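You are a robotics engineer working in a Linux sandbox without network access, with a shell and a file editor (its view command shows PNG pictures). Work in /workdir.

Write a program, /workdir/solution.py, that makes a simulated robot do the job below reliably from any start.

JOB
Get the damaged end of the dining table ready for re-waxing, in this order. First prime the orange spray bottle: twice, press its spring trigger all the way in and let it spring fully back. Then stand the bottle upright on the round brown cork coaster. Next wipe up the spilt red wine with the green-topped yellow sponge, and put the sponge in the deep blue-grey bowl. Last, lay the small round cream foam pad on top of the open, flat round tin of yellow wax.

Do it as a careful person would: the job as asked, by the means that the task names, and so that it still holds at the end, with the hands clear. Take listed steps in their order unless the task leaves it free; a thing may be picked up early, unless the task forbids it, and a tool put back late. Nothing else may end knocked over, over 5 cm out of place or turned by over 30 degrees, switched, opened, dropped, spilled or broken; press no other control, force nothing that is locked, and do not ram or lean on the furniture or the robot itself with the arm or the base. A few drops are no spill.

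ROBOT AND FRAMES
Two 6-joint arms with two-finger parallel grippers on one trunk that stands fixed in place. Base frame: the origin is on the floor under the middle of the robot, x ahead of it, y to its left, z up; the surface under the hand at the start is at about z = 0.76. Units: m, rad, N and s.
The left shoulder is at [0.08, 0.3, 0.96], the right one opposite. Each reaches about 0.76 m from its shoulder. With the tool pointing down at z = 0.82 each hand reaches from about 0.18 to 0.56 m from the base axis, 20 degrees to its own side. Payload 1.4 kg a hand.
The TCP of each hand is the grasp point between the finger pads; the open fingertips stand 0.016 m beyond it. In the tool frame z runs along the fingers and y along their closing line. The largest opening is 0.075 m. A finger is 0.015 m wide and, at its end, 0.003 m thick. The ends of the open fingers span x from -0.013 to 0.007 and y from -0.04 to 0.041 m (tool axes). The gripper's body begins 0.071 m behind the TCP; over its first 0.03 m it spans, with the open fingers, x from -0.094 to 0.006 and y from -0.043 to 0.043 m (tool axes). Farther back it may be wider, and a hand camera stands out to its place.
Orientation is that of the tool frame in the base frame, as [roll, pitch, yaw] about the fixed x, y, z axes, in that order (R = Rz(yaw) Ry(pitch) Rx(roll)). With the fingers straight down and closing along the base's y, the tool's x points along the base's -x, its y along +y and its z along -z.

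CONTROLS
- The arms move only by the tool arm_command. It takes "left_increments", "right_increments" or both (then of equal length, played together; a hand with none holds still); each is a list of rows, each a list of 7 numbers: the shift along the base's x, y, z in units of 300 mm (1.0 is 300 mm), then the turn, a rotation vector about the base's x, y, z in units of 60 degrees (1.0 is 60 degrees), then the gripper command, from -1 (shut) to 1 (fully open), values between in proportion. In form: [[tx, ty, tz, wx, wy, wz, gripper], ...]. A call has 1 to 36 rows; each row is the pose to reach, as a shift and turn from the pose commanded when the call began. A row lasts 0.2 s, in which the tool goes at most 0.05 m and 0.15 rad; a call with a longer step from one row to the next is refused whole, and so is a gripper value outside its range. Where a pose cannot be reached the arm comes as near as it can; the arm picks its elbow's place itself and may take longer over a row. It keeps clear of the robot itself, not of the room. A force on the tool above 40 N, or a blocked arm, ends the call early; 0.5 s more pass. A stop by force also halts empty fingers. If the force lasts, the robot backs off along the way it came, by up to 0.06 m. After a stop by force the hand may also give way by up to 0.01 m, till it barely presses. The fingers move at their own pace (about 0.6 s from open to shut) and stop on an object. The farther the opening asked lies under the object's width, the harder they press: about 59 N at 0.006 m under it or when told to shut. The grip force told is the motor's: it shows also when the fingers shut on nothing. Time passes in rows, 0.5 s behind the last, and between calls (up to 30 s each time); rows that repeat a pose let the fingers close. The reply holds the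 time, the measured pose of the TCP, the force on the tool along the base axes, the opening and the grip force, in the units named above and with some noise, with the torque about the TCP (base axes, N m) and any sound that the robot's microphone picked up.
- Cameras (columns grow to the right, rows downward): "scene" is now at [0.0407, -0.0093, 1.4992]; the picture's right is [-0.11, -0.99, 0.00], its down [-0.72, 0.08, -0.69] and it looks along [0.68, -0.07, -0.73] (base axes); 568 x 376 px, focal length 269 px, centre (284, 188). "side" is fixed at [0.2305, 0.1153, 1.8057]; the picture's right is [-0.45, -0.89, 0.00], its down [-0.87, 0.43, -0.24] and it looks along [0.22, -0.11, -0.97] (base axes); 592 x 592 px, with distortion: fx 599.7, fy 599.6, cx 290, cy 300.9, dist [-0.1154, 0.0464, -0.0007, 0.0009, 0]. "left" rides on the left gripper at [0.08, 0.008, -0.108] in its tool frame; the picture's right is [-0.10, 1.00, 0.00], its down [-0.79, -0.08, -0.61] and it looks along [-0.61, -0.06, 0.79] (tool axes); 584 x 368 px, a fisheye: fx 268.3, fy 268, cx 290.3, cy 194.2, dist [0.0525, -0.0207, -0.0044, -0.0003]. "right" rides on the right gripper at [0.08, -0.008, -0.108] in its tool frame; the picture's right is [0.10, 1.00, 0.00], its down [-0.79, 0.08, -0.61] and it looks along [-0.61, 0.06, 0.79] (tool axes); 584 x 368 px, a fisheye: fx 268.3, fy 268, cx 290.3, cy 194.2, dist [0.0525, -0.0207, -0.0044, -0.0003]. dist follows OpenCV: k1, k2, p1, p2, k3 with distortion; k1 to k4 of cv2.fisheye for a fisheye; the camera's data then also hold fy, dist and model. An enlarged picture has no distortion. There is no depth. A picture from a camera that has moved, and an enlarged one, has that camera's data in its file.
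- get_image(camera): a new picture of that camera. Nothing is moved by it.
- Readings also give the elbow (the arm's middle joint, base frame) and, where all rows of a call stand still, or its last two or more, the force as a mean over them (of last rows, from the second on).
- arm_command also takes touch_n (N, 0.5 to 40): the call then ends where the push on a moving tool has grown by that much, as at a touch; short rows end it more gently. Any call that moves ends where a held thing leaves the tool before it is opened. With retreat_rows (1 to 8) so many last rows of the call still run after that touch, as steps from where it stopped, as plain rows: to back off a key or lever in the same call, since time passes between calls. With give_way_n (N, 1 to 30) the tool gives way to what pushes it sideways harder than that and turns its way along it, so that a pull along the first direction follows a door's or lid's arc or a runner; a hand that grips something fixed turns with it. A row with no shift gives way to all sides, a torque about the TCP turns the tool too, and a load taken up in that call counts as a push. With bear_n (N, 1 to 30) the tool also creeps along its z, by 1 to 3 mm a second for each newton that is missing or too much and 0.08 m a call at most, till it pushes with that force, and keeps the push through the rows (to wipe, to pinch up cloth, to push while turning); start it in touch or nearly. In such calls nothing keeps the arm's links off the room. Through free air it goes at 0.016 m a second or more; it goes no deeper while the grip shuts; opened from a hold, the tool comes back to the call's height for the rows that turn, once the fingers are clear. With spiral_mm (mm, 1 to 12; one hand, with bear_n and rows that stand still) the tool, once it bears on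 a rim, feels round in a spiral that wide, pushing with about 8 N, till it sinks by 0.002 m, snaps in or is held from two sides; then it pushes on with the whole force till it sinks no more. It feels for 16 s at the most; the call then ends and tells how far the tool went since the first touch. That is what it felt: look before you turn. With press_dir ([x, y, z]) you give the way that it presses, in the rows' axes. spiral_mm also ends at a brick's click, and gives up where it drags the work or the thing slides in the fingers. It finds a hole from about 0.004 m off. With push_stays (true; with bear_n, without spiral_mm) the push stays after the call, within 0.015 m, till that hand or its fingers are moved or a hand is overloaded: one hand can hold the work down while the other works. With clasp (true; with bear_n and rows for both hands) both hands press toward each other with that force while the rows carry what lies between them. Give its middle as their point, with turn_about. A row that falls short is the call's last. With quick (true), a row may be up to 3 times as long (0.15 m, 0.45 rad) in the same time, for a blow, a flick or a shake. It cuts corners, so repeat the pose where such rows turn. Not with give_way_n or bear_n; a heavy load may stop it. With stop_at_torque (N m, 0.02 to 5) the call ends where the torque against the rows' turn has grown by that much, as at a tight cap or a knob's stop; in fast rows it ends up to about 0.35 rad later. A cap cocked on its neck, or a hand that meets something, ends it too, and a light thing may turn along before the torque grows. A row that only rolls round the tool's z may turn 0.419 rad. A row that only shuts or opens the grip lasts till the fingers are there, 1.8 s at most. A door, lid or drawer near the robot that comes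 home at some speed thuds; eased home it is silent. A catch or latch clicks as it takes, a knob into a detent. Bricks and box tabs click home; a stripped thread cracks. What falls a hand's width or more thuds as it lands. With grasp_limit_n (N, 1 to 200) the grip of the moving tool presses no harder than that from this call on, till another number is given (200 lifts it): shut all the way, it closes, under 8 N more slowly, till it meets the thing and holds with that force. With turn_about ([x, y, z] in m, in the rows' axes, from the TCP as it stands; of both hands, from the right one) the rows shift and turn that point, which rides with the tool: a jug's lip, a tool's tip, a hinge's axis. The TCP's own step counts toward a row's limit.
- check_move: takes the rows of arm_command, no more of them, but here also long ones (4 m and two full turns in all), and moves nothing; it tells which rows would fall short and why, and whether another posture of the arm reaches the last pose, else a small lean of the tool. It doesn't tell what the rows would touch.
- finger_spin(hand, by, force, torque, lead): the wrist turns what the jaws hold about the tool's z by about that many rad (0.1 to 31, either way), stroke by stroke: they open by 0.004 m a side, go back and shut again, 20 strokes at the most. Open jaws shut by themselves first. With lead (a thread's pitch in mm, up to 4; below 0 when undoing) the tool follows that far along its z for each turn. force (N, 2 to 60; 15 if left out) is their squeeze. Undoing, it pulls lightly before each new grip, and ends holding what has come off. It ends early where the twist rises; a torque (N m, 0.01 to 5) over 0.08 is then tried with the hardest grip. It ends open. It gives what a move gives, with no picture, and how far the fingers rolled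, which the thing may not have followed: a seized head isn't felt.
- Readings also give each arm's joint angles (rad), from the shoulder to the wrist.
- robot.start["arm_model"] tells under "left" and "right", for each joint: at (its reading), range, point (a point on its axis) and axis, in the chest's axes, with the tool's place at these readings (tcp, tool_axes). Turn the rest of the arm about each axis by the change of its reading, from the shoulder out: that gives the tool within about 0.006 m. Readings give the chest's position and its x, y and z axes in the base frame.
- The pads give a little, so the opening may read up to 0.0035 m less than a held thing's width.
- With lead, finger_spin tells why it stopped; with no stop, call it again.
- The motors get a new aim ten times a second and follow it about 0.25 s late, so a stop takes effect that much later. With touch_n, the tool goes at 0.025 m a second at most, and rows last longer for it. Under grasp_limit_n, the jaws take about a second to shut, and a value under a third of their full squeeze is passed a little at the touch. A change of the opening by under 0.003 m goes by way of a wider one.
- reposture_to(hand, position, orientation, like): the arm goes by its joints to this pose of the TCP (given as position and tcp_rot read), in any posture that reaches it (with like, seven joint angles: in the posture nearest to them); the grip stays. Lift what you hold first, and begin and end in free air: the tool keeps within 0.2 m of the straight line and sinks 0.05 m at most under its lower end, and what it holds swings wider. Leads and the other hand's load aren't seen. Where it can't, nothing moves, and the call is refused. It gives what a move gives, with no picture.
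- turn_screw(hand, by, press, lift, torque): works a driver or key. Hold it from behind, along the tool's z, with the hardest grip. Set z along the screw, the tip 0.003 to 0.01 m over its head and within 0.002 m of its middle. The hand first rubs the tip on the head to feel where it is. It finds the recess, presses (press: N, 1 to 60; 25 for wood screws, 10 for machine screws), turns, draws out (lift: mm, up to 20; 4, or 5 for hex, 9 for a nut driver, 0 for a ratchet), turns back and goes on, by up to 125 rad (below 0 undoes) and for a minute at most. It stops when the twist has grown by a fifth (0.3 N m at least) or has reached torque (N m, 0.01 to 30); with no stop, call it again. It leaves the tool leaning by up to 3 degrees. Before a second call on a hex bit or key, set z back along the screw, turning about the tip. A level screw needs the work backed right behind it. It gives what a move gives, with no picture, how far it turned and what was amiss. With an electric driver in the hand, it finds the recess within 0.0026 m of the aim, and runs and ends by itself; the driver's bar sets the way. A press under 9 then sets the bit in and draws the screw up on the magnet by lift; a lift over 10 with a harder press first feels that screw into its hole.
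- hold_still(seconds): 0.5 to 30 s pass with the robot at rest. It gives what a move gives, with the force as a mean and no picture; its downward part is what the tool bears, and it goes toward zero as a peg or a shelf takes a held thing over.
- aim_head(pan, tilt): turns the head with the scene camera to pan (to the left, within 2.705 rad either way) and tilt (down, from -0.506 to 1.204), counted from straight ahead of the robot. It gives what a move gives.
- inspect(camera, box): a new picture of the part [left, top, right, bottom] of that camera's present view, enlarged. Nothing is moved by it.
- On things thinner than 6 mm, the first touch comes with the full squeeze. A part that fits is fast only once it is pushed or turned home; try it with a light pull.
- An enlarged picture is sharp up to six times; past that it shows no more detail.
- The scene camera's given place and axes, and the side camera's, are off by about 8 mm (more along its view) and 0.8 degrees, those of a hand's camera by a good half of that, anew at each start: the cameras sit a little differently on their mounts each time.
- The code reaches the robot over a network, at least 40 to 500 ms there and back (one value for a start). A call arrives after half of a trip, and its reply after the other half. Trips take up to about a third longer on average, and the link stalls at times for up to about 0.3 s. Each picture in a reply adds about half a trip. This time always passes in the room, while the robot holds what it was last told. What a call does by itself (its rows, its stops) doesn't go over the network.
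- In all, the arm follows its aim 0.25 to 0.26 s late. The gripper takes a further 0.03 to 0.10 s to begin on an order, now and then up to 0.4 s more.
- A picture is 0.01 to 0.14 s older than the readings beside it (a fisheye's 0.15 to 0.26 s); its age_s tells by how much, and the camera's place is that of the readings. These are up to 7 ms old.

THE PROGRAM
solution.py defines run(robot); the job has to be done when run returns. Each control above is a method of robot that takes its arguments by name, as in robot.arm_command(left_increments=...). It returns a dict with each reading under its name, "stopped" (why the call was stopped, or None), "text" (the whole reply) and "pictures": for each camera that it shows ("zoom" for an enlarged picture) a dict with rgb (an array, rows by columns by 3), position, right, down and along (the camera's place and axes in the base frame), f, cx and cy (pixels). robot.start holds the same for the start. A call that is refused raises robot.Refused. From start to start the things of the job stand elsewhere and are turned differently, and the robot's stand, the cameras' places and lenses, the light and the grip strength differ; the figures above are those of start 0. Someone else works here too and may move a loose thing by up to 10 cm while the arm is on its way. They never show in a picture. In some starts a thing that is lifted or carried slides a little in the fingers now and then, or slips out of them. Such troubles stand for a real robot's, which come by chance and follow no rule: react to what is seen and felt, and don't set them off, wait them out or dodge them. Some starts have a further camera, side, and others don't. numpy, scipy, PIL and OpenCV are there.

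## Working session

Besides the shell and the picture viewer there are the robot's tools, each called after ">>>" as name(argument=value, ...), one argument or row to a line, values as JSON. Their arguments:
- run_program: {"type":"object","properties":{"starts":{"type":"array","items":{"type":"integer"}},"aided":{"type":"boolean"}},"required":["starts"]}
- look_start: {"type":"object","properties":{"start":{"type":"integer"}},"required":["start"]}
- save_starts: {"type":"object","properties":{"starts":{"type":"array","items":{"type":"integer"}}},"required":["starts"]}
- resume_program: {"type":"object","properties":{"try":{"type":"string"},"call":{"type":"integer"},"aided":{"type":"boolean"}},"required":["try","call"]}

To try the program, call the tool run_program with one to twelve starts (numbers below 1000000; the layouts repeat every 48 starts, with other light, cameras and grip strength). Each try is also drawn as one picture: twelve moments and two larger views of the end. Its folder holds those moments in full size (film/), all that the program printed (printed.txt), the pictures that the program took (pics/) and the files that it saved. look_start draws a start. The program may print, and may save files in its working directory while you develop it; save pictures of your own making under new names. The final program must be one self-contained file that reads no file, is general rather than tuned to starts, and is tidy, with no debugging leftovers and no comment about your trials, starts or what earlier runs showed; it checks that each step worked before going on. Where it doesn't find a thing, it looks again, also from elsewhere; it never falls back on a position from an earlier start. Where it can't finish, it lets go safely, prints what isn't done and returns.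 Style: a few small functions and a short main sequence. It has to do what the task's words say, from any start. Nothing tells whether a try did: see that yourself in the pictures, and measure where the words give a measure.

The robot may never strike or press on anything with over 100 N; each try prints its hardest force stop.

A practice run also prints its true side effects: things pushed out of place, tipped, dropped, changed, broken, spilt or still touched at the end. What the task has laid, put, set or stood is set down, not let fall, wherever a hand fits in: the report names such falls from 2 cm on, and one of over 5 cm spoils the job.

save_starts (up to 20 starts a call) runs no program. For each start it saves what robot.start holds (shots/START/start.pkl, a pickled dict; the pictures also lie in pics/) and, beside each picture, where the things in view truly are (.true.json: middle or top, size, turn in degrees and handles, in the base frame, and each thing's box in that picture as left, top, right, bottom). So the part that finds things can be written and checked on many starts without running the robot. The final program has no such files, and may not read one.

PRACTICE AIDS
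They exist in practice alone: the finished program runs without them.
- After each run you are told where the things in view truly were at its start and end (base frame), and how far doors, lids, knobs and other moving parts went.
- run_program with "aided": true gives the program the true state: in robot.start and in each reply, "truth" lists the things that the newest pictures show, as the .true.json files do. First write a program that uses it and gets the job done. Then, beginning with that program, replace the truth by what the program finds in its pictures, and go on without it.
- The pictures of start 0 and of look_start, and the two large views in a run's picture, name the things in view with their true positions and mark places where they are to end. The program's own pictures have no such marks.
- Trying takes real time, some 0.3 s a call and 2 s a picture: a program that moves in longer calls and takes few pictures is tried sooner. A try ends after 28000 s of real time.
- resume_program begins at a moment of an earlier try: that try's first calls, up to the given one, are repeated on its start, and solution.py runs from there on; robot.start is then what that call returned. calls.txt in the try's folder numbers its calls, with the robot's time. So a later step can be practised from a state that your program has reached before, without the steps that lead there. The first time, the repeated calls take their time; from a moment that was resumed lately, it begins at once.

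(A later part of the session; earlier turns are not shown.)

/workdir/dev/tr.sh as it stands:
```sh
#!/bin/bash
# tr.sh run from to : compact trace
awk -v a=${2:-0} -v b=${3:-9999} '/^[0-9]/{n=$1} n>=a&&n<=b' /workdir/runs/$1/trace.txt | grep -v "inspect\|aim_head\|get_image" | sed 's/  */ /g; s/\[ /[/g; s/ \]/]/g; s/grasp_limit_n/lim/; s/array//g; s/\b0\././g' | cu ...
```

```bash
cd /workdir/dev; ls; wc -l src/*; cat build.sh ev.sh t2.sh tb.sh; ls /workdir
```

```text
btrk.pkl
btrk.py
build.sh
common.py
e1.py
ed.py
ev.sh
exp.py
f0.txt
f1.txt
feas.py
feas2.py
feas3.py
first.py
flex.py
gaps.sh
held.py
inhand.py
jumps.py
kin.py
lib.py
m.png
m0.png
m1.png
mont.py
mounts.pkl
pic.py
plan_test.py
relief.pkl
research.py
retrk.py
scores.py
soft.pkl
soft.py
sp1.py
sp2.py
sp3.py
spy.py
src
src_ctx2
src_ctx3
t.py
t2.py
t2.sh
tb.py
tb.sh
tr.sh
trk.py
vis.py
   61 src/a_geom.py
   60 src/b0_shapes.py
  150 src/b_arm.py
   68 src/c_view.py
   61 src/d_calib.py
   76 src/e_fit.py
   65 src/f_spot.py
  181 src/g_scene.py
  149 src/h_plan.py
  141 src/i_handle.py
  147 src/j_steps.py
 1159 total
#!/bin/bash
# build.sh [extra file]: development build with the call trace
cd /workdir/dev; cat src/*.py $1 spy.py > ../solution.py; python3 -m py_compile ../solution.py
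#!/bin/bash
# ev.sh run [from to]: events only, with call numbers
awk -v a=${2:-0} -v b=${3:-9999} '/^[0-9]/{n=$1; w=$3; if(/!!/&&!/out of reach/&&n>=a&&n<=b){x=$0; sub(/.*!!/,"!!",x); print n,w,x}; next} n>=a&&n<=b{ if($1=="T"){ if($2!=last||n>lastn+3){print n,w,$0}; last=$2; lastn=n} else print n,$0}' /workdir/runs/$1/trace.txt | grep -v "# search\|# travel\|# fingers\|T trig" | sed 's/array//g; s/(([^)]*), ([^)]*))//; s/  */ /g; s/\[ /[/g; s/ \]/]/g; s/\b0\././g' | cut -c1-130
#!/bin/bash
./tr.sh $1 $2 $3 135 | grep -v "# search\|>track \|T trig" | sed -E 's/^([0-9]+) [0-9.]+ ([a-z_]+>)*([a-z_]+>[a-z_]+) /\1 \3 /; s/gap //; s/ lim=200//; s/\(\([^)]*\), \([^)]*\)\)//'
#!/bin/bash
# tb.sh run before: compact trace ahead of each trouble
for n in $(awk '/^[0-9]/{n=$1} /TROUBLE/{print n}' ../runs/$1/trace.txt | sed -n "${3:-1,9}p"); do ./ev.sh $1 0 $n | grep "# grip" | tail -1; ./t2.sh $1 $((n-${2:-4})) $((n+${4:-0})) | cut -c1-125; echo; done
__pycache__
dev
pics
runs
shots
solution.py
start0
```

```bash
cd /workdir/dev; cat src/a_geom.py src/b0_shapes.py src/b_arm.py
```

```text
"""Ready the table's end for waxing: prime and park the spray bottle, wipe up the wine, lay the pad on the wax."""
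import contextlib
import copy
import itertools

import cv2
import numpy as np
from scipy import ndimage
from scipy.optimize import least_squares
from scipy.spatial import cKDTree
from scipy.spatial.transform import Rotation

TABLE = 0.76
OPEN = 0.075


class Trouble(Exception):
    """A step did not work out; it may be tried again."""


class Slip(Trouble):
    """The fingers felt their load go."""


# ---------------------------------------------------------------- poses (4 x 4 matrices, or stacks of them)

def pose(place=(0, 0, 0), axes=np.eye(3)):
    T = np.zeros(np.broadcast_shapes(np.shape(place)[:-1], np.shape(axes)[:-2]) + (4, 4))
    T[..., :3, :3], T[..., :3, 3], T[..., 3, 3] = axes, place, 1
    return T


def shift(x=0.0, y=0.0, z=0.0):
    return pose(np.stack(np.broadcast_arrays(x, y, z), -1))


def turn(axis, angle):
    return pose(axes=Rotation.from_rotvec(np.multiply.outer(angle, np.eye(3)["xyz".index(axis)])).as_matrix())


def nudge(six):
    return pose(six[:3], cv2.Rodrigues(np.array(six[3:], float))[0])


def carry(T, points):
    return np.asarray(points) @ T[:3, :3].T + T[:3, 3]


def between(A, B):
    """Shift and rotation vector, in base axes, that lead from pose A to pose B."""
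    spin = Rotation.from_matrix(B[..., :3, :3] @ np.swapaxes(A[..., :3, :3], -1, -2))
    return B[..., :3, 3] - A[..., :3, 3], spin.as_rotvec()


def length(vectors):
    return np.linalg.norm(vectors, axis=-1)


inverse = np.linalg.inv


# ---------------------------------------------------------------- the things: coloured convex parts, origin at the foot

def rings(*levels):
    """Points on level rings (z, radius) or ovals (z, half length, half width)."""
    a = np.arange(36) * np.pi / 18
    return np.vstack([np.c_[radii[0] * np.cos(a), radii[-1] * np.sin(a), 0 * a + z] for z, *radii in levels]) / 1000


def slab(half_width, *profile):
    return np.array([(x, y, z) for x, z in profile for y in (-half_width, half_width)]) / 1000


FINGER_FACE = [("any", [(0, 16), (1.3, 16), (2, 14.5), (6.2, -12), (0.5, -14)]),
               ("any", [(0.5, -10), (6.2, -12), (22, -50), (2.5, -50)]), ("", [(0, -48), (26, -48), (26, -61), (0, -61)])]


def fingers(gap):
    """The faces that the fingers turn to the hand's camera."""
    return [(colour, np.array([(6.5, side * (500 * gap + y), z) for y, z in face]) / 1000)
            for colour, face in FINGER_FACE for side in (1, -1)]


def hand_bodies(gap):
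    """Convex bodies that cover the fingers and their rail."""
    finger = np.array([(x, 500 * gap + y, z) for z, far, thick in ((17, -6, 3), (-54, -66, 24), (-66, -80, 24))
                       for x in (7, far) for y in (-0.5, thick)]) / 1000
    return finger, finger * (1, -1, 1), slab(max(45, 500 * gap + 24), (7, -59), (7, -100), (-94, -59), (-94, -100))


CORNERS = np.array([(x, y, 0) for x in (-1, 1) for y in (-1, 1)])
PIVOT = shift(0.035, 0, 0.203)
TRIGGER = [("orange", slab(6, (31, 201), (39, 201), (46, 178), (38.5, 176))),
           ("orange", slab(6, (38.5, 179), (46, 179), (44.5, 158), (39, 158)))]
SHAPES = {
    "bottle": [("orange", rings((0, 38, 23), (4, 41, 26), (78, 41, 26), (92, 36.5, 24), (136, 14, 14))),
               ("orange", rings((130, 13.3), (165, 13.3))), ("orange", rings((162, 16), (180, 16))),
               ("orange", slab(8, (42, 207), (57, 207), (57, 222), (42, 222))),
               ("white", slab(12, (43, 205), (43, 225), (-24, 220), (-32, 215), (-38, 196), (-17, 191), (12, 194))),
               ("white", slab(12, (-38, 197), (-40, 183), (-33, 180), (-15, 193)))] + TRIGGER,
    "sponge": [("green", np.vstack([rings((24, 7), (30, 7), (32, 5)) + c * (0.04, 0.025, 0) for c in CORNERS]))],
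    "tin": [("wax", rings((21, 43)))],
    "coaster": [("cork", rings((6, 49.5)))],
    "pad": [("cream", rings((21, 32.5), (24, 28.5))), ("flank", rings((0, 28.5), (3, 32.4), (21.5, 32.2)))],
    "bowl": [("grey", rings((0, 36), (12, 50), (25, 62), (40, 71), (60, 75.5), (85, 80)))],
}
LOAD_BALLS = {"bottle": np.array([(x, 0, z, 27) for x in (-15, 15) for z in (20, 65)] + [(0, 0, 120, 25), (30, 0, 200, 27), (-15, 0, 200, 27)]) / 1000,
              "sponge": np.array([(x, y, 16, 17) for x in (-31, 0, 31) for y in (-16, 16)]) / 1000,
              "pad": np.c_[rings((12, 21))[::6], [0.013] * 6]}
WEIGHTS = {"bottle": 4.2, "sponge": 0.2, "pad": 0.1}
HOMES = {"bottle": ("coaster", 0.006), "sponge": ("bowl", 0.021), "pad": ("tin", 0.021)}
BLOBS = {"bottle": ("orange", 0.08, 0.042), "sponge": ("green", 0.03, 0.036), "tin": ("wax", 0.021, 0.043),
         "coaster": ("cork", 0.006, 0.05), "pad": ("cream", 0.022, 0.03), "bowl": ("grey", 0.07, 0.078),
         "spill": ("not wood", 0, 0.028)}
COLOURS = {"orange": ((10, 185, 45), (26, 255, 255)), "green": ((30, 35, 25), (90, 255, 255)),
           "wax": ((16, 45, 140), (36, 215, 255)), "cork": ((10, 45, 110), (32, 185, 255)),
           "white": ((0, 0, 90), (180, 105, 255)), "grey": ((0, 0, 45), (180, 90, 245)),
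           "cream": ((0, 0, 110), (180, 150, 255)), "flank": ((0, 0, 0), (180, 150, 255)),
           "not wood": ((14, 0, 0), (160, 255, 255)), "any": ((0, 0, 0), (180, 255, 255))}


# ---------------------------------------------------------------- the arm

UPPER_ARM, FOREARM, WRIST, ELBOW_KINK = 0.264, 0.2523, 0.0739, 0.24
TOOL = np.array([0.044, 0, 0.1665])
JOINT_LOW = np.array([-2.3, -1.45, 0.40, -1.51, -1.42, -2.0])
JOINT_HIGH = np.array([2.3, 2.0, 2.9, 1.51, 1.42, 2.0])
STIFFNESS = np.array([80, 80, 80, 10, 10, 10])
REST = np.array([0, -0.8, 1.95, -0.2, 0, 0])
FINGER_BALLS = np.array([(0, -1, 11, 5), (1, 0, -2, 5), (-13, 0, -2, 5), (0, 4, -20, 6), (-15, 4, -20, 6), (-30, 4, -20, 6),
                         (-3, 9, -38, 9), (-22, 9, -38, 9), (-43, 7, -38, 9), (-5, 12, -55, 12), (-25, 12, -57, 12),
                         (-45, 12, -59, 12), (-68, 10, -62, 12)]) / 1000
HAND_BALLS = np.array([(x, y, -82, 17) for x in (-8, -44, -80) for y in (-28, 0, 28)] + [
    (-44, 0, -115, 36), (-44, 0, -160, 40), (15, 0, -124, 12), (40, 0, -124, 12), (65, 0, -124, 12)]) / 1000
LINK_BALLS = [np.array([(x, 0, z, radius) for x, z, radius in link]) / 1000 for link in (
    [(-35, 0, 40)], [(0, 135, 40), (0, 200, 40), (0, 264, 45)],
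    [(-22, 50, 55), (-17, 100, 50), (-12, 140, 45), (-8, 180, 41), (-4, 215, 38), (0, 252, 40)])]


def frames(base, q):
    """Frames of upper arm, forearm, wrist and tool for rows of joint angles."""
    q = np.atleast_2d(q)
    upper = pose(base) @ turn("z", q[:, 0]) @ shift(x=0.02) @ turn("y", q[:, 1])
    fore = upper @ shift(z=UPPER_ARM) @ turn("y", q[:, 2] - ELBOW_KINK)
    wrist = fore @ shift(z=FOREARM) @ turn("y", q[:, 3] + ELBOW_KINK) @ shift(z=WRIST)
    return upper, fore, wrist, wrist @ turn("x", q[:, 4]) @ turn("z", q[:, 5]) @ pose(TOOL)


def joints(base, tools):
    tools = np.reshape(tools, (-1, 4, 4))
    x, y, z = (tools[:, :3, 3] - tools[:, :3, :3] @ TOOL - base).T
    yaw = np.arctan2(y, x)
    R = turn("z", -yaw) @ tools
    pitch = np.arctan2(R[:, 0, 2], R[:, 2, 2]) % (2 * np.pi)
    out, up = np.hypot(x, y) - 0.02 - WRIST * np.sin(pitch), z - WRIST * np.cos(pitch)
    bend = np.arccos(np.clip((out ** 2 + up ** 2 - UPPER_ARM ** 2 - FOREARM ** 2) / (2 * UPPER_ARM * FOREARM), -1, 1))
    lean = np.arctan2(out, up) - np.arctan2(FOREARM * np.sin(bend), UPPER_ARM + FOREARM * np.cos(bend))
    return np.stack([yaw, lean, bend + ELBOW_KINK, pitch - lean - bend - ELBOW_KINK,
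                     -np.arcsin(np.clip(R[:, 1, 2], -1, 1)), np.arctan2(R[:, 1, 0], R[:, 1, 1])], 1)


def joint_room(q):
    return np.minimum(q - JOINT_LOW, JOINT_HIGH - q).min(-1)


def within_limits(q):
    """The nearest posture that the joints allow."""
    short = np.maximum(JOINT_LOW[2] - q[..., 2:3], 0)
    return np.clip(q + short * np.array([0, -0.49, 1, -0.51, 0, 0]), JOINT_LOW + 1e-4, JOINT_HIGH - 1e-4)


def place_balls(poses, balls):
    centres = np.einsum("nij,kj->nki", poses[:, :3, :3], balls[:, :3]) + poses[:, None, :3, 3]
    return np.concatenate([centres, np.broadcast_to(balls[:, 3:], centres.shape[:2] + (1,))], -1)


def eased(count):
    """Fractions of a way that start and end gently."""
    t = np.arange(1, count + 1)[:, None] / count
    return t * t * (3 - 2 * t)


def straight(corners, step):
    """Poses along straight lines from corner to corner, without the first."""
    legs = []
    for start, goal in zip(corners, corners[1:]):
        move, spin = between(start, goal)
        steps = max(length(move) / step, length(spin) / min(0.14, 6 * step))
        part = eased(1 if steps < 1 else int(1.5 * steps) + 1)
        legs.append(pose(start[:3, 3] + part * move, Rotation.from_rotvec(part * spin).as_matrix() @ start[:3, :3]))
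    return np.concatenate(legs)


class Arm:
    def __init__(self, robot, side):
        self.robot, self.side = robot, side
        self.base = np.array([0.06, 0.3 if side == "left" else -0.3, 0.96])
        self.note(robot.start)
        self.aim, self.opening, self.heard = self.tool, self.gap, ""
        self.mount, self.bias = np.eye(4), np.eye(4)
        self.held = self.grip = None

    def note(self, reply):
        read = lambda key: reply[f"{self.side}_{key}"]
        self.tool = pose(read("position"), Rotation.from_euler("xyz", read("tcp_rot")).as_matrix())
        self.q = joints(self.base, self.tool)[0]
        self.gap = read("finger_gap")

    def balls(self, q):
        """Balls (x, y, z, radius) that cover the arm, fingertips first, for each row of joint angles."""
        upper, fore, wrist, tool = frames(self.base, q)
        finger = FINGER_BALLS + [0, self.gap / 2, 0, 0]
        camera = [0.091, 0.03 * self.base[1], -0.122, 0.016]
        hand = np.vstack([np.hstack([finger, finger * [1, -1, 1, 1]]).reshape(-1, 4), HAND_BALLS, camera])
        parts = zip((tool, wrist, upper, fore), (hand, *LINK_BALLS))
        return np.concatenate([place_balls(*part) for part in parts], 1)

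    def load(self, q):
        """Balls that cover the held thing, for each row of joint angles."""
        return place_balls(frames(self.base, q)[3] @ inverse(self.grip), LOAD_BALLS[self.held])

    def posture(self, poses):
        """The joint angles that come nearest to each of the tool poses."""
        return within_limits(joints(self.base, poses))

    def nearest(self, poses):
        return frames(self.base, self.posture(poses))[3]

    def play(self, poses, **options):
        """Go through the poses, or as near to them as the joints allow."""
        poses = straight([self.aim, *self.nearest(poses)], 0.045)
        for first in range(0, len(poses), 36):
            part = poses[first:first + 36]
            move, spin = between(self.aim, part)
            rows = np.c_[move / 0.3, spin / (np.pi / 3), np.full(len(part), np.clip(2 * self.opening / OPEN - 1, -1, 1))]
            reply = self.robot.arm_command(**{f"{self.side}_increments": rows.tolist()}, **options)
            self.note(reply)
            self.aim, self.heard = self.tool if reply["stopped"] else part[-1], self.heard + reply["text"]
            if reply["stopped"]:
                raise (Slip if "left the tool" in reply["stopped"] else Trouble)(reply["stopped"])

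    def line(self, goal, step=0.02, **options):
        self.play(straight([self.aim, goal], step), **options)

    def bearing(self, poses):
        """The aims at which the soft joints hold the tool, with its load, in these poses."""
        q = self.posture(poses)
        height = lambda q: (frames(self.base, q)[3] @ inverse(self.grip) @ [0, 0, 0.07, 1])[:, 2]
        levers = np.stack([height(q + change) - height(q) for change in 0.01 * np.eye(6)], 1) / 0.01
        return frames(self.base, q + WEIGHTS[self.held] * levers / STIFFNESS)[3]

    def settle(self, goal, within=0.0015, step=0.015):
        """The soft joints stop short, so the aim is corrected until the readings meet the goal."""
        for gain in (1, 0.8, 0.8, 0.7, 0.6, 0.6):
            move, spin = between(self.tool, goal)
            if length(move) < within and length(spin) < 0.03:
                break
            spin = spin if gain == 1 else spin * (length(spin) > 0.03)
            self.line(pose(self.aim[:3, 3] + gain * move, Rotation.from_rotvec(spin).as_matrix() @ self.aim[:3, :3]), step)

    def jaws(self, opening, force=200):
        """Open or shut the fingers and wait until they stand still."""
        self.opening = opening
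        for _ in range(6):
            before = self.gap
            with contextlib.suppress(Trouble):
                self.play([self.aim] * 2, grasp_limit_n=force)
            if min(abs(self.gap - before), abs(self.gap - opening) / 3) < 0.0006:
                break
```

```bash
cd /workdir/dev; cat src/h_plan.py src/i_handle.py
```

```text
# ---------------------------------------------------------------- planning

JOINT_SWEEP = np.array([1.5, 1.5, 1.2, 1, 1, 1])
SWINGS = np.array([(yaw, -0.6, 0, 0, 0, 0) for yaw in (0, 0.2, -0.2)])
PACE = {None: 0.036, "bottle": 0.012, "sponge": 0.02, "pad": 0.02}


def obstacles(scene, arm, ignore=()):
    """A search tree of columns under all that stands on the table, with the robot's plate, pole and other arm."""
    tops = [scene.clutter]
    for name in set(scene.places) - {*ignore, arm.held}:
        for _, points in SHAPES[name]:
            inner = points if name == "bowl" else (points[::2, None] + points[1::2]).reshape(-1, 3) / 2
            tops.append(carry(scene.places[name], np.vstack([points, inner])))
    thin = lambda points: np.unique(np.round(points / 0.006), axis=0) * 0.006
    columns = (thin(np.vstack(tops)) - np.outer(np.arange(0, 0.3, 0.012), [0, 0, 1])[:, None]).reshape(-1, 3)
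    plate = np.mgrid[-0.08:0.161:0.015, -0.42:0.421:0.015, 0.893:0.9].reshape(3, -1).T
    other = next(each for each in scene.arms if each is not arm)
    balls = np.vstack([other.balls(other.q)[0], [*other.base, 0.05], [(-0.045, 0, z, 0.04) for z in np.arange(0.9, 1.5, 0.05)]])
    return cKDTree(np.vstack([thin(columns[columns[:, 2] > TABLE]), plate, skin(balls)]))


def clearance(tree, arm, q):
    """The least distance from the arm and its load to the obstacles, and from the arm to the table, per posture."""
    balls = arm.balls(q)
    above = (balls[:, 12:, 2] - balls[:, 12:, 3]).min(1) - TABLE
    if arm.held:
        balls = np.concatenate([balls, arm.load(q)], 1)
    apart = np.minimum(tree.query(balls[..., :3], distance_upper_bound=0.12)[0], 0.12) - balls[..., 3]
    return np.minimum(apart.min(1), 1.5 * above)


def awkwardness(tree, arm, tools):
    """A cost for each tool pose, which grows near obstacles and joint limits and is infinite past them."""
    q = joints(arm.base, tools)
    room, cost = joint_room(q), np.full(len(q), np.inf)
    if (room > 0).any():
        apart = clearance(tree, arm, q[room > 0])
        cost[room > 0] = np.where(apart > -0.02, 5 * np.maximum(1 - apart / 0.04, 0) ** 3, np.inf)
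    return (cost + np.maximum(1 - room / 0.25, 0) ** 2).reshape(np.shape(tools)[:-2])


def joint_path(corners, step=0.09):
    return np.concatenate([a + (b - a) * eased(int(length((b - a) * JOINT_SWEEP) / step) + 1) for a, b in zip(corners, corners[1:])])


def routes(arm, start, goal):
    """Ways between two postures: arches of the joints and, with a load, level ways at several heights."""
    over = lambda q: [q, *arm.posture(shift(z=np.array([0.08, 0.18, 0.3])) @ frames(arm.base, q)[3]), *within_limits(q + SWINGS)]
    ways = [joint_path([start, a, b, goal], 2.5 * PACE[arm.held]) for a in over(start) for b in over(goal)]
    A, B = frames(arm.base, [start, goal])[3]
    for z in max(A[2, 3], B[2, 3]) + np.array([0, 0.02, 0.04, 0.07, 0.11, 0.16]) if arm.held else ():
        ways.append(arm.posture(straight([A, shift(z=z - A[2, 3]) @ A, shift(z=z - B[2, 3]) @ B, B], PACE[arm.held])))
    return [np.vstack([start, way]) for way in ways]


def judge(tree, arm, way):
    """A way's cost, and how far it cuts into the room that its ends leave. A load is best carried level and low."""
    apart = clearance(tree, arm, way)
    effort, cut = 1 + 60 * np.maximum(1 - apart / 0.06, 0) ** 3, min(apart[0], apart[-1], 0.015) - apart.min()
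    if arm.held:
        low = (arm.load(way) @ [0, 0, 1, -1]).min(1) - TABLE
        slant = 1 - (frames(arm.base, way)[3] @ inverse(arm.grip))[:, 2, 2]
        effort, cut = effort + 20 * low + 30 * WEIGHTS[arm.held] * slant, max(cut, min(low[0], low[-1], 0.03) - low.min() - 0.002)
    return effort[1:] @ length(np.diff(way, axis=0) * JOINT_SWEEP) + 1000 * max(cut, 0), cut


def travel(scene, arm, goal):
    """Move the hand to the joint angles by the best of the ways."""
    tree = obstacles(scene, arm, ["coaster"])
    ways = routes(arm, within_limits(arm.q), goal)
    costs, cuts = np.transpose([judge(tree, arm, way) for way in ways])
    best = costs.argmin()
    dbg("travel", best, costs[best], cuts[best], clearance(tree, arm, ways[best]).min())
    if cuts[best] > 0.02 and goal is not REST:
        raise Trouble(f"the {arm.side} hand's way is blocked")
    tools = frames(arm.base, ways[best])[3]
    arm.play(arm.bearing(tools) if arm.held else tools)


def lean(heading, tilt, side=0):
    """Tool axes that point along a heading, tilted up from straight down and leant to the side (degrees)."""
    return turn("z", np.radians(heading)) @ turn("x", np.radians(side)) @ turn("y", np.radians(180 - tilt))


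def options(rows):
    """Columns of rows: (tool pose in the thing's frame, that pose once the jaws have squared the thing, cost)."""
    return tuple(map(np.array, zip(*rows)))


def pinch(heading, tilt, camera_up):
    """The fingers reach past collar and trigger from the side: one under the spray head's tail, the other a little higher."""
    axes = lean(0, tilt) @ turn("z", np.pi * camera_up)
    corner, slope = (0.0065, 90 - tilt) if camera_up else (-0.005, 130 - tilt)
    middle = shift(0.0165, 0, 0.18 - 0.012 * np.tan(np.radians(slope))) @ turn("y", -0.09) @ turn("z", np.radians(heading))
    tool = middle @ shift(0.019, 0, -0.019 * np.tan(np.radians(slope))) @ axes @ shift(-corner, 0, -0.016)
    return tool, tool, max(0, slope - 35) ** 2 / 150


TIP = shift(z=-0.016)
PINCHES = options(pinch(heading, tilt, up) for heading in (90, -90)
                  for up, tilts in ((False, (80, 85, 90, 95)), (True, (45, 52, 60, 70, 80))) for tilt in tilts)
GRIPS = {
    "bottle": options((shift(z=0.207) @ lean(heading + skew, tilt), shift(z=0.207) @ lean(heading, tilt), abs(tilt - 40) / 100 + (skew / 14) ** 2)
                      for heading in (0, 180) for tilt in range(-10, 91, 10) for skew in range(-24, 25, 12)),
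    "sponge": options((tool, tool, (side / 14) ** 2 + (tilt / 60) ** 2)
                      for heading in (0, 180) for tilt in range(-20, 50, 10) for side in range(-24, 25, 8)
                      for tool in [shift(z=0.009 + abs(side) / 3000) @ lean(heading, tilt, side) @ TIP]),
    "pad": options((tool, tool, (tilt / 60) ** 2 + (short / 8) ** 2) for heading in range(0, 360, 6)
                   for tilt, short, height in ((10, 0, 6), (25, 0, 6), (37, 0, 6), (45, 0, 7), (49, 0, 8), (52, 5, 10), (55, 10, 12), (55, 17, 12))
                   for tool in [turn("z", np.radians(heading)) @ shift((tilt / 10 - short) / 1000, 0, height / 1000) @ lean(0, tilt) @ TIP]),
}


def stand_off(grips):
    return shift(z=-0.07 if grips is PINCHES else -0.05)


def resting(place, headings=24, slack=False):
    """Poses in which a thing may come to rest at a place, and their costs. With slack it may lie a little short and aslant."""
    spins = turn("z", np.arange(headings) * 2 * np.pi / headings)
    rows = [(pose(place) @ spin, 0) for spin in spins]
    for y in (0.3, -0.3) if slack else ():
        outward = turn("z", np.arctan2(place[1] - y, place[0] - 0.06))
        rows += [(pose(place) @ outward @ shift(-short, 0, 0.003) @ turn("y", -0.12) @ spin, 0.5 + (short / 0.008) ** 2)
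                 for short in (0, 0.007, 0.014) for spin in spins]
    return options(rows)


def grip_costs(scene, arm, name, places, grips, goals):
    """Cost of each grip (columns) on the thing at each place (rows), with that of bringing it to each of the goals."""
    tree = obstacles(scene, arm, [name, "coaster"] + ["tin"] * (name == "pad"))
    tools, squared, cost = grips
    for poses, extra in goals:
        cost = cost + (awkwardness(tree, arm, poses[:, None] @ squared) + extra[:, None]).min(0)
    tools, tree = places[:, None] @ tools, tree if places[0, 2, 3] > TABLE + 0.01 else obstacles(scene, arm, [name])
    return cost + awkwardness(tree, arm, tools) + 0.5 * awkwardness(tree, arm, tools @ stand_off(grips))


def free_places(scene, arm, name):
    """Poses on the bare table among the things of the job."""
    known = np.array([place[:3, 3] for place in scene.places.values()])
    points = np.vstack([np.linspace(a, b, 9) for a, b in itertools.product(known, known)])
    points = np.vstack([scene.places[name][:3, 3], points[np.unique(np.round(points[:, :2] / 0.04), axis=0, return_index=True)[1]]])
    points = np.array([(*point[:2], TABLE) for point in points if scene.on_table(point, 0.06)])
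    room = np.minimum(obstacles(scene, arm, [name]).query(points)[0], cKDTree(scene.spill).query(points)[0] + 0.01)
    return np.concatenate([resting(point, 1 if name == "pad" else 12)[0] for point in points[room >= min(0.075, room.max())]])


# ---------------------------------------------------------------- handling

DETOUR = 2.5
LIFT = {"bottle": 0.038, "sponge": 0.018, "pad": 0.018}
HOVER = {"bottle": 0.034, "sponge": 0.115, "pad": 0.025}
SQUEEZE = {"bottle": 200, "sponge": 10, "pad": 5}
HELD_WIDTH = {"bottle": (0.018, 0.033), "sponge": (0.02, 0.068), "pad": (0.02, 0.068)}


def reach_for(scene, name, grips, goals=(), may_move=True):
    """Bring an open hand round a thing. Where no hand could do the work from there, the thing is first set down elsewhere."""
    costs = lambda places, *work: np.array([grip_costs(scene, arm, name, places, *work) for arm in scene.arms])
    place = find(scene, name)
    direct = costs(place[None], grips, goals)[:, 0]
    dbg("direct", direct.min(1))
    if may_move and direct.min() > DETOUR:
        places = free_places(scene, scene.arms[0], name)
        moving = (costs(place[None], GRIPS[name], ()) + costs(places, (GRIPS[name][1], None, 0), ())).min((0, 2))
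        move, spin = between(place, places)
        total = moving + costs(places, grips, goals).min((0, 2)) + 2 * length(move) + 0.2 * length(spin) * (name != "pad")
        dbg("relay", total.min(), places[total.argmin()][:3, 3])
        if total.min() + DETOUR < direct.min():
            goal = resting(places[total.argmin(), :3, 3]) if name == "pad" else options([(places[total.argmin()], 0)])
            arm = pick_up(scene, name, [goal], may_move=False)
            set_down(scene, arm, bring(scene, arm, goal, LIFT[name]))
            return reach_for(scene, name, grips, goals, may_move=False)
    if direct.min() == np.inf:
        raise Trouble(f"no hand reaches the {name} and where it must go")
    which, k = np.unravel_index(direct.argmin(), direct.shape)
    arm, grip = scene.arms[which], grips[0][k]
    dbg("grip", name, arm.side, k, joints(arm.base, place @ grip))
    travel(scene, arm, joints(arm.base, place @ grip @ stand_off(grips))[0])
    close_in(scene, arm, name, grip, grips is PINCHES)
    arm.grip, arm.bias = grips[1][k], pose(between(place @ grip, scene.places[name] @ grip)[0])
    return arm


def close_in(scene, arm, name, grip, square):
    """Take the open fingers round the thing, guided by the hand's camera; with square, also level with it as it is seen."""
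    place = scene.places[name]
    for distance, within, reach in ((0.05, 0.006, 0.025), (0.035, 0.002, 0.01)):
        arm.settle(place @ grip @ shift(z=-distance), within)
        seen = track(scene, arm, name, place, grip[:3, 3], reach)
        if seen is None:
            raise Trouble(f"the {name} is no longer where it was seen")
        scene.places[name] = upright(seen, grip[:3, 3])
        place = seen if square else scene.places[name]
    arm.settle(place @ grip, 0.002, 0.008)


def holds(arm):
    least, most = HELD_WIDTH[arm.held]
    return least < arm.gap < most


def holder(scene, name):
    return next((arm for arm in scene.arms if arm.held == name), None)


def check_hold(arm):
    if not holds(arm):
        raise Trouble(f"the {arm.held} is not held well")


def pick_up(scene, name, goals, may_move=True):
    arm = reach_for(scene, name, GRIPS[name], goals, may_move)
    arm.jaws(0, SQUEEZE[name])
    arm.held, lifted = name, shift(z=LIFT[name]) @ arm.tool
    check_hold(arm)
    peek(scene, arm)
    with contextlib.suppress(Slip):
        arm.line(arm.bearing(lifted)[0], 0.01)
    check_hold(arm)
    arm.settle(lifted, 0.008, 0.01)
    return arm


def bring(scene, arm, goal, hover):
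    """Carry the held thing to just over the best of the goal's poses; returns the tool's pose for that one."""
    tree, tools = obstacles(scene, arm, ["coaster"] + ["tin"] * (arm.held == "pad")), goal[0] @ arm.grip
    costs = awkwardness(tree, arm, tools) + 0.5 * awkwardness(tree, arm, arm.nearest(shift(z=hover) @ tools))
    costs += goal[1] + 0.3 * length(between(arm.tool, tools)[1])
    tool = tools[costs.argmin()]
    dbg("bring", costs.min(), joints(arm.base, tool), arm.bias[:3, 3])
    if costs.min() == np.inf:
        raise Trouble(f"the {arm.held} cannot be brought to its place with this grip")
    for _ in range(3):
        with contextlib.suppress(Slip):
            travel(scene, arm, arm.posture(shift(z=hover) @ tool)[0])
            check_hold(arm)
            return arm.bias @ tool
        check_hold(arm)
    raise Trouble(f"the {arm.held} keeps slipping")


def step_aside(scene, arm, point):
    """Carry the held thing out of the head's line of sight to the point."""
    over = np.r_[point[:2], (arm.tool @ inverse(arm.grip))[2, 3]]
    poses = np.concatenate([resting(over + offset, 12)[0] for offset in rings((10, 130), (10, 200), (100, 200))[::3]])
    sight = cKDTree(np.linspace(point, HEAD, 80))
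    hiding = np.maximum(0.06 - clearance(sight, arm, arm.posture(poses @ arm.grip)), 0)
    bring(scene, arm, (poses, 200 * hiding + 5 * length(poses[:, :3, 3] - over)), 0)


def set_down(scene, arm, tool):
    """Lower the held thing until the arm no longer bears it, let go and withdraw."""
    arm.settle(shift(z=0.012) @ tool, 0.004, 0.01)
    check_hold(arm)
    peek(scene, arm)
    if arm.held == "bottle":
        arm.play(straight([arm.aim, arm.bearing(tool)[0], tool], 0.006))
    else:
        arm.line(shift(z=0.003 + tool[2, 3] - arm.tool[2, 3]) @ arm.aim, 0.005)
    withdraw(scene, arm)


def withdraw(scene, arm):
    """Open the hand, draw it back or up, whichever is freer, and raise the arm."""
    if arm.held:
        scene.places[arm.held], arm.held = inverse(arm.bias) @ arm.tool @ inverse(arm.grip), None
    arm.jaws(OPEN)
    exits = arm.nearest(shift(z=np.array([0, 0.025, 0.04])) @ arm.tool @ shift(z=np.array([-0.05, -0.025, 0])))
    apart = clearance(obstacles(scene, arm), arm, joints(arm.base, exits))
    arm.line(exits[np.minimum(apart, 0.015).argmax()], 0.012)
    travel(scene, arm, REST)


def let_go(scene):
    """Set down whatever is still held on the nearest bare spot, and raise the arms."""
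    for arm in scene.arms:
        with contextlib.suppress(Trouble):
            if arm.held and holds(arm):
                places = free_places(scene, arm, arm.held)[:, None] @ resting(np.zeros(3), 24 if arm.held == "pad" else 1)[0]
                places = places.reshape(-1, 4, 4)
                set_down(scene, arm, bring(scene, arm, (places, 10 * length(between(arm.tool, places)[0])), LIFT[arm.held]))
        for _ in range(3):
            with contextlib.suppress(Trouble):
                if length(arm.q - REST) > 0.6:
                    withdraw(scene, arm)
```

```bash
cd /workdir/dev; cat src/j_steps.py src/g_scene.py
```

```text
# ---------------------------------------------------------------- the job

def prime_bottle(scene):
    """Pinch trigger and collar together twice, then slip the fingers out from under the spray head."""
    if scene.presses < 2:
        arm = reach_for(scene, "bottle", PINCHES)
        while scene.presses < 2 and press(scene, arm):
            scene.presses += 1
        arm.line(shift(z=-0.01) @ arm.aim, 0.005)
        arm.settle(arm.tool @ shift(z=-0.045), 0.006, 0.008)
        withdraw(scene, arm)
    if scene.presses < 2:
        raise Trouble("the trigger did not go all the way in")


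def press(scene, arm):
    """Squeeze and open fully; tells whether the pump clicked at the end of its stroke."""
    arm.heard = ""
    arm.jaws(0, 26)
    pressed = "click" in arm.heard
    dbg("press", arm.gap, pressed)
    peek(scene, arm)
    arm.jaws(OPEN)
    return pressed


def home(scene, name):
    """The poses in which the thing may end on its support, and their costs."""
    support, height = HOMES[name]
    place = scene.places[support] if support in scene.places else find(scene, support)
    poses, costs = resting(np.r_[place[:2, 3], TABLE + height], slack=name == "pad")
    return poses, costs + ([hindrance(scene, place) for place in poses] if name == "bottle" else 0)


def hindrance(scene, place):
    """How awkward it is to reach the pad, the tin and the spill with the bottle standing so."""
    trial = copy.copy(scene)
    trial.places, trial.clutter = {"bottle": place}, scene.clutter[:0]
    spots = [shift(z=0.021 * (name == "tin")) @ scene.places[name] for name in ("pad", "tin") if name in scene.places]
    tools, _, cost = GRIPS["pad"]
    return sum(min(15, *((awkwardness(obstacles(trial, arm), arm, spot @ tools) + cost).min() for arm in scene.arms)) for spot in spots)


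def at_home(scene, name, within):
    off = length((find(scene, name) - find(scene, HOMES[name][0]))[:2, 3])
    dbg("at home", name, off)
    return off < within


def put_home(scene, name, within):
    """Set the thing down on or in its support, unless it is there already."""
    if not holder(scene, name) and at_home(scene, name, within):
        return
    arm = holder(scene, name) or pick_up(scene, name, [home(scene, name)])
    set_down(scene, arm, hover_home(scene, arm))
    if not at_home(scene, name, within):
        raise Trouble(f"the {name} did not come to rest in the middle of the {HOMES[name][0]}")


def hover_home(scene, arm):
    """Hold the thing over its support, following that if it has been moved; returns the tool's pose for setting it down."""
    support = HOMES[arm.held][0]
    top = np.array([0, 0, BLOBS[support][1]])
    for _ in range(3):
        tool = bring(scene, arm, home(scene, arm.held), HOVER[arm.held])
        expected = arm.bias @ scene.places[support]
        seen = expected if support == "coaster" else track(scene, arm, support, expected, top)
        if seen is not None:
            tool = pose((carry(seen, top) - carry(expected, top)) * (1, 1, 0.5)) @ tool
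            arm.settle(shift(z=HOVER[arm.held]) @ tool, 0.008)
            return tool
        step_aside(scene, arm, expected[:3, 3])
        find(scene, support)
    raise Trouble(f"the {support} is not where it was seen")


def scrub(scene, arm, wine, depth):
    """Press the sponge on the table and draw it to and fro over the wine, keeping off the things around."""
    middle = (wine.min(0) + wine.max(0)) / 2
    tool = bring(scene, arm, resting(middle), LIFT["sponge"])
    axes = (tool @ inverse(arm.grip))[:3, :3]
    half = np.maximum(abs((wine - middle) @ axes).max(0), 0.03) + 0.005
    zigzag = [pose(axes @ (half * (x, y * (-1) ** lane, 0))) for lane, x in enumerate(np.linspace(-1, 1, 5)) for y in (-1, 1)]
    grid = level_grid((0, 0), 0.1, 0.005, 0).reshape(-1, 3)
    q = joints(arm.base, pose(grid) @ inverse(arm.bias) @ tool)
    room = np.minimum(clearance(obstacles(scene, arm), arm, within_limits(q)), joint_room(q))
    free = grid[room >= min(0.012, room.max())]
    way = free[cKDTree(free).query(straight([pose(), *zigzag, pose()], 0.015)[:, :3, 3])[1]]
    dbg("scrub", middle, half, way.min(0), way.max(0))
    arm.play(straight([arm.aim, *(pose(way - (0, 0, depth)) @ tool)], 0.02))
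    peek(scene, arm)
    arm.line(shift(z=0.03 + depth) @ arm.aim)
    check_hold(arm)


def wine_left(scene):
    """The wine that shows at the wiped place; where much of that place is hidden, the hidden part counts too."""
    middle = scene.spill.mean(0)
    view = scene.hide_things(scene.close_up(scene.look_toward(middle), middle, 0.13), "spill")
    wine, hidden = wine_in(view, middle), sample(view.open, view.pixels(scene.spill[None]))[0] < 0.5
    dbg("wine left", len(wine), hidden.mean())
    return np.vstack([wine[cKDTree(scene.spill).query(wine)[0] < 0.02], scene.spill[hidden & (hidden.mean() > 0.2)]])


def wipe_spill(scene):
    """Scrub, each time a little harder, until no more than a few drops show."""
    wine = wine_left(scene) if scene.wipes else scene.spill
    while len(wine) > min(20 * scene.wipes ** 1.5, 150):
        if scene.wipes == 6:
            raise Trouble("some wine is left")
        arm = holder(scene, "sponge") or pick_up(scene, "sponge", [resting(wine.mean(0)), home(scene, "sponge")])
        scrub(scene, arm, wine, min(0.008 + 0.004 * scene.wipes, 0.02))
        scene.wipes += 1
        step_aside(scene, arm, scene.spill.mean(0))
        wine = wine_left(scene)


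STEPS = {
    "look the table over": survey,
    "prime the bottle": prime_bottle,
    "stand the bottle on the coaster": lambda scene: put_home(scene, "bottle", 0.02),
    "find the spill": lambda scene: find(scene, "spill"),
    "wipe up the wine": wipe_spill,
    "put the sponge in the bowl": lambda scene: put_home(scene, "sponge", 0.04),
    "lay the pad on the tin": lambda scene: put_home(scene, "pad", 0.02),
    "leave the bottle standing on the coaster": lambda scene: put_home(scene, "bottle", 0.025),
}


def achieve(scene, step):
    for _ in range(5):
        try:
            STEPS[step](scene)
            return True
        except (Trouble, scene.robot.Refused) as trouble:
            print(f"Trying to {step}: {trouble}")
            dbg("TROUBLE", trouble)
            let_go(scene)
    return False


def run(robot):
    scene = Scene(robot)
    left = list(itertools.dropwhile(lambda step: achieve(scene, step), STEPS))
    print("Not done: " + "; ".join(left) if left else "The job is done.")


# ---------------------------------------------------------------- looking

HEAD = (0.04, 0, 1.5)
OVERLOOK = [-0.35, 1.55, 1.45, 0, 0]
PLATE = CORNERS * (0.12, 0.42, 0) + (0.04, 0, 0.893)


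class Scene:
    """The robot, what it has seen of the table, and how far the job has got."""

    def __init__(self, robot):
        self.robot = robot
        self.arms = [Arm(robot, "left"), Arm(robot, "right")]
        self.middle = carry(turn("z", robot.start["head pan, tilt"][0]), [0.6, 0, TABLE])
        self.mount = np.eye(4)
        self.table, self.places, self.clutter, self.spill = None, {}, np.zeros((0, 3)), np.zeros((0, 3))
        self.presses = self.wipes = 0

    def view(self, camera, box=None):
        """A new picture, with the robot's own body marked as unseen."""
        mount = next((arm.mount for arm in self.arms if arm.side == camera), self.mount)
        reply = self.robot.inspect(camera=camera, box=box) if box else self.robot.get_image(camera=camera)
        view = View(reply["pictures"]["zoom" if box else camera], mount)
        view.camera = camera
        if camera == "scene":
            view.hide(PLATE)
        for arm in self.arms:
            for body in hand_bodies(arm.gap):
                view.hide(carry(arm.tool, body), 3)
            if arm.side != camera:
                view.hide_balls(arm.balls(arm.q)[0] + [0, 0, 0, 0.006])
            if arm.held:
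                view.hide(skin(arm.load(arm.q)[0] + [0, 0, 0, 0.005]))
        return view

    def look_toward(self, point, aside=0.0, tilt=None):
        x, y, z = np.subtract(point, (-0.045, 0, 1.5))
        tilt = tilt or min(np.arctan2(-z, np.hypot(x, y) - 0.08), 1.2)
        self.robot.aim_head(pan=float(np.clip(np.arctan2(y, x) + aside, -2.7, 2.7)), tilt=float(tilt))
        return self.view("scene")

    def close_up(self, wide, point, radius):
        pixels, size = wide.pixels(point + radius * BALL), np.array(wide.rgb.shape[1::-1])
        return self.view(wide.camera, np.r_[np.clip(pixels.min(0), 0, size - 30), np.clip(pixels.max(0), 30, size)].tolist())

    def hide_things(self, view, name):
        """Mark what other things may hide of the named one."""
        screens = {"spill": SHAPES, "bottle": ()}.get(name, HOMES)
        for other in set(screens) & set(self.places) - {name, *(arm.held for arm in self.arms)}:
            for _, points in SHAPES[other]:
                view.hide(carry(self.places[other], points), 1 + int(view.focal[0] / 250))
        return view

    def on_table(self, point, margin=0.03):
        return cv2.pointPolygonTest(self.table, point[:2].tolist(), True) > margin

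    def level(self, name, point):
        """The height of what a thing seen at this point stands on."""
        support, height = HOMES.get(name, (None, 0))
        return TABLE + height * (support in self.places and length(point[:2] - self.places[support][:2, 3]) < 0.055)

    def keep(self, name, place):
        """Note where a thing is; its own relief no longer counts as clutter."""
        self.places[name] = place
        own = np.vstack([points for _, points in SHAPES[name]])
        off = self.clutter - place[:3, 3]
        self.clutter = self.clutter[(length(off[:, :2]) > length(own[:, :2]).max() + 0.025) | (off[:, 2] > own[:, 2].max() + 0.04)]
        return place


def calibrate_hand(scene, arm):
    """Correct the hand camera's given pose by where it sees the fingers."""
    for swing in (0, 0.5, -0.5):
        arm.play(frames(arm.base, REST + [0, 0, 0, 0, swing, 0])[3][[0, 0, 0]])
        view = View(scene.robot.get_image(camera=arm.side)["pictures"][arm.side])
        guesses = pose(np.outer(np.linspace(-0.02, 0.02, 9), view.pose[:3, 2])) @ arm.tool
        seen, match, _ = fit(view, fingers(arm.gap), guesses, [0.008] * 3 + [0.012] * 3, 0.018)
        dbg("fingers", arm.side, (inverse(arm.tool) @ seen)[:3, 3], match)
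        if match > 0.6:
            arm.mount = inverse(view.pose) @ arm.tool @ inverse(seen) @ view.pose
            return


def survey(scene):
    """Raise the arms out of sight, calibrate the cameras and map the table."""
    for arm in scene.arms:
        arm.jaws(0.025, 10)
        arm.line(shift(z=max(0, TABLE + 0.29 - arm.aim[2, 3])) @ arm.aim)
        arm.play(frames(arm.base, joint_path([arm.q, REST]))[3])
        arm.jaws(OPEN)
        calibrate_hand(scene, arm)
    wide = scene.look_toward(scene.middle)
    likely = [point for name in SHAPES for point in spot(wide, name, scene.middle, 0.7)[:1]]
    scene.middle = np.r_[np.median(likely + [scene.middle], 0)[:2], TABLE]
    views = [scene.look_toward(scene.middle, aside, tilt)
             for aside, tilt in ((0.8, 0.85), (0.45, 0.6), (0.3, 1.2), (-0.3, 1.2), (-0.45, 0.6), (-0.8, 0.85))]
    scene.mount = calibrate_head(views, scene.middle)
    for view in views:
        view.pose = view.given @ scene.mount
    scene.table, scene.clutter = measure_relief(views, 1.15 * scene.middle)
    keep("relief", scene.clutter)
    keep("table", scene.table)
    keep("mounts", [scene.mount] + [arm.mount for arm in scene.arms])
    wide = scene.look_toward(scene.middle)
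    for name in SHAPES:
        search(scene, wide, name, scene.middle, 0.7)
    search_spill(scene, wide)


def search(scene, wide, name, middle, half):
    """Enlarge the likely places of a wide picture; returns the thing's pose where its outline matches, else None."""
    headings = {"bottle": 24, "sponge": 12}.get(name, 1)
    turns, best, found = turn("z", np.arange(headings) * np.pi / 12), 0.52 if headings == 1 else 0.42, None
    last = [carry(scene.places[name], [0, 0, BLOBS[name][1]])] if name in scene.places else []
    for point in filter(scene.on_table, last + spot(scene.hide_things(wide, name), name, middle, half)):
        view = scene.hide_things(scene.close_up(wide, point, 0.16 if name == "bottle" else BLOBS[name][2] + 0.06), name)
        level = scene.level(name, point)
        rise, slant = (0.015, 0.08) if wide.camera != "scene" or (name == "sponge" and level > TABLE) else (0.002, 0.005)
        spread = [0.03, 0.03, rise, slant, slant, 0.001 if headings == 1 else 0.4]
        place, match, seen = fit(view, SHAPES[name], shift(*point[:2], level) @ turns, spread, 0.04)
        dbg("search", name, point, place[:3, 3], match, seen)
        if match > best and seen > 0.2:
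            best, found = match, upright(place, np.zeros(3))
        if best > 0.65:
            break
    return found if found is None else scene.keep(name, found)


def search_spill(scene, wide):
    """Enlarge the likely places of a wide picture and take the one most like a puddle of wine; tells whether one is."""
    screened = cKDTree(on_level(pose(wide.pose[:3, 3]), scene.clutter - wide.pose[:3, 3]))
    points = spot(scene.hide_things(wide, "spill"), "spill", scene.middle, 0.5)
    best = least = 0.3
    for point in [point for point in points if scene.on_table(point) and screened.query(point)[0] > 0.02][:4]:
        view = scene.hide_things(scene.close_up(wide, point, 0.13), "spill")
        wine = wine_in(view, point)
        wine = wine[length(wine - point) < 0.06]
        score = puddle_score(view, wine) if len(wine) > 800 else 0
        dbg("spill", point, len(wine), score)
        keep("spill", (point, view.pose, view.open))
        if score > best:
            best, scene.spill = score, wine
        if best > 0.55:
            break
    return best > least


def find(scene, name):
    """Where the thing is now. If it is not seen at once, look again: with the head turned, then from each hand."""
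    middle = scene.places[name][:3, 3] if name in scene.places else scene.middle
    shows = lambda wide, half: search_spill(scene, wide) if name == "spill" else search(scene, wide, name, middle, half) is not None
    found = any(shows(scene.look_toward(middle, aside), half) for aside, half in ((0, 0.35), (0.5, 0.7), (-0.5, 0.7)))
    for arm in sorted(scene.arms, key=lambda arm: not arm.held):
        if not found and arm.held:
            found = shows(scene.view(arm.side), 0.35)
        elif not found:
            travel(scene, arm, np.r_[np.arctan2(*(middle - arm.base)[1::-1]), OVERLOOK])
            found = shows(scene.view(arm.side), 0.5)
            travel(scene, arm, REST)
    if not found:
        raise Trouble(f"the {name} was not found")
    return scene.places.get(name)


def track(scene, arm, name, place, point, reach=0.025):
    """The thing's pose as the hand's camera sees it, or None. The hand may be rolled, as seen about one of the thing's points."""
    arm.play([arm.aim])
    view, about = scene.view(arm.side), pose(carry(place, point))
    rolls = (0, -4, 4, -8, 8) if name == "bottle" else (0,)
    guesses = [about @ nudge([0, 0, 0, *roll * reach * view.pose[:3, 2]]) @ inverse(about) @ place for roll in rolls]
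    spread = [0.015, 0.015, 0.006, 0.05, 0.05, 0.05 if name in ("bottle", "sponge") else 0.001]
    seen, match, share = fit(view, SHAPES[name], guesses, spread, reach)
    dbg("track", name, carry(seen, point) - carry(place, point), np.degrees(between(place, seen)[1]).round(), match, share)
    keep("track", (name, arm.side, place, seen, view.open))
    return seen if match > 0.27 else None


def upright(place, point):
    return pose(carry(place, point)) @ turn("z", np.arctan2(place[1, 0], place[0, 0])) @ pose(-point)
```

```bash
cd /workdir/dev; ./ev.sh 017_145 | tail -60; for r in ../runs/017_*; do echo $r $(grep "# press" $r/trace.txt | tr '\n' ' '); done
```

```text
../runs/017_start144 # press 0.052 True # press 0.052 True
../runs/017_start145 # press 0.052 True # press 0.052 True
../runs/017_start147 # press 0.05 True # press 0.05 True
../runs/017_start151 # press 0.053 True # press 0.053 True
../runs/017_start156 # press 0.054 True # press 0.053 True
../runs/017_start158 # press 0.048 True # press 0.046 True
../runs/017_start159 # press 0.047 True # press 0.028 True
../runs/017_start160 # press 0.052 True # press 0.052 Trueawk: fatal: cannot open file `/workdir/runs/017_145/trace.txt' for reading: No such file or directory
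```

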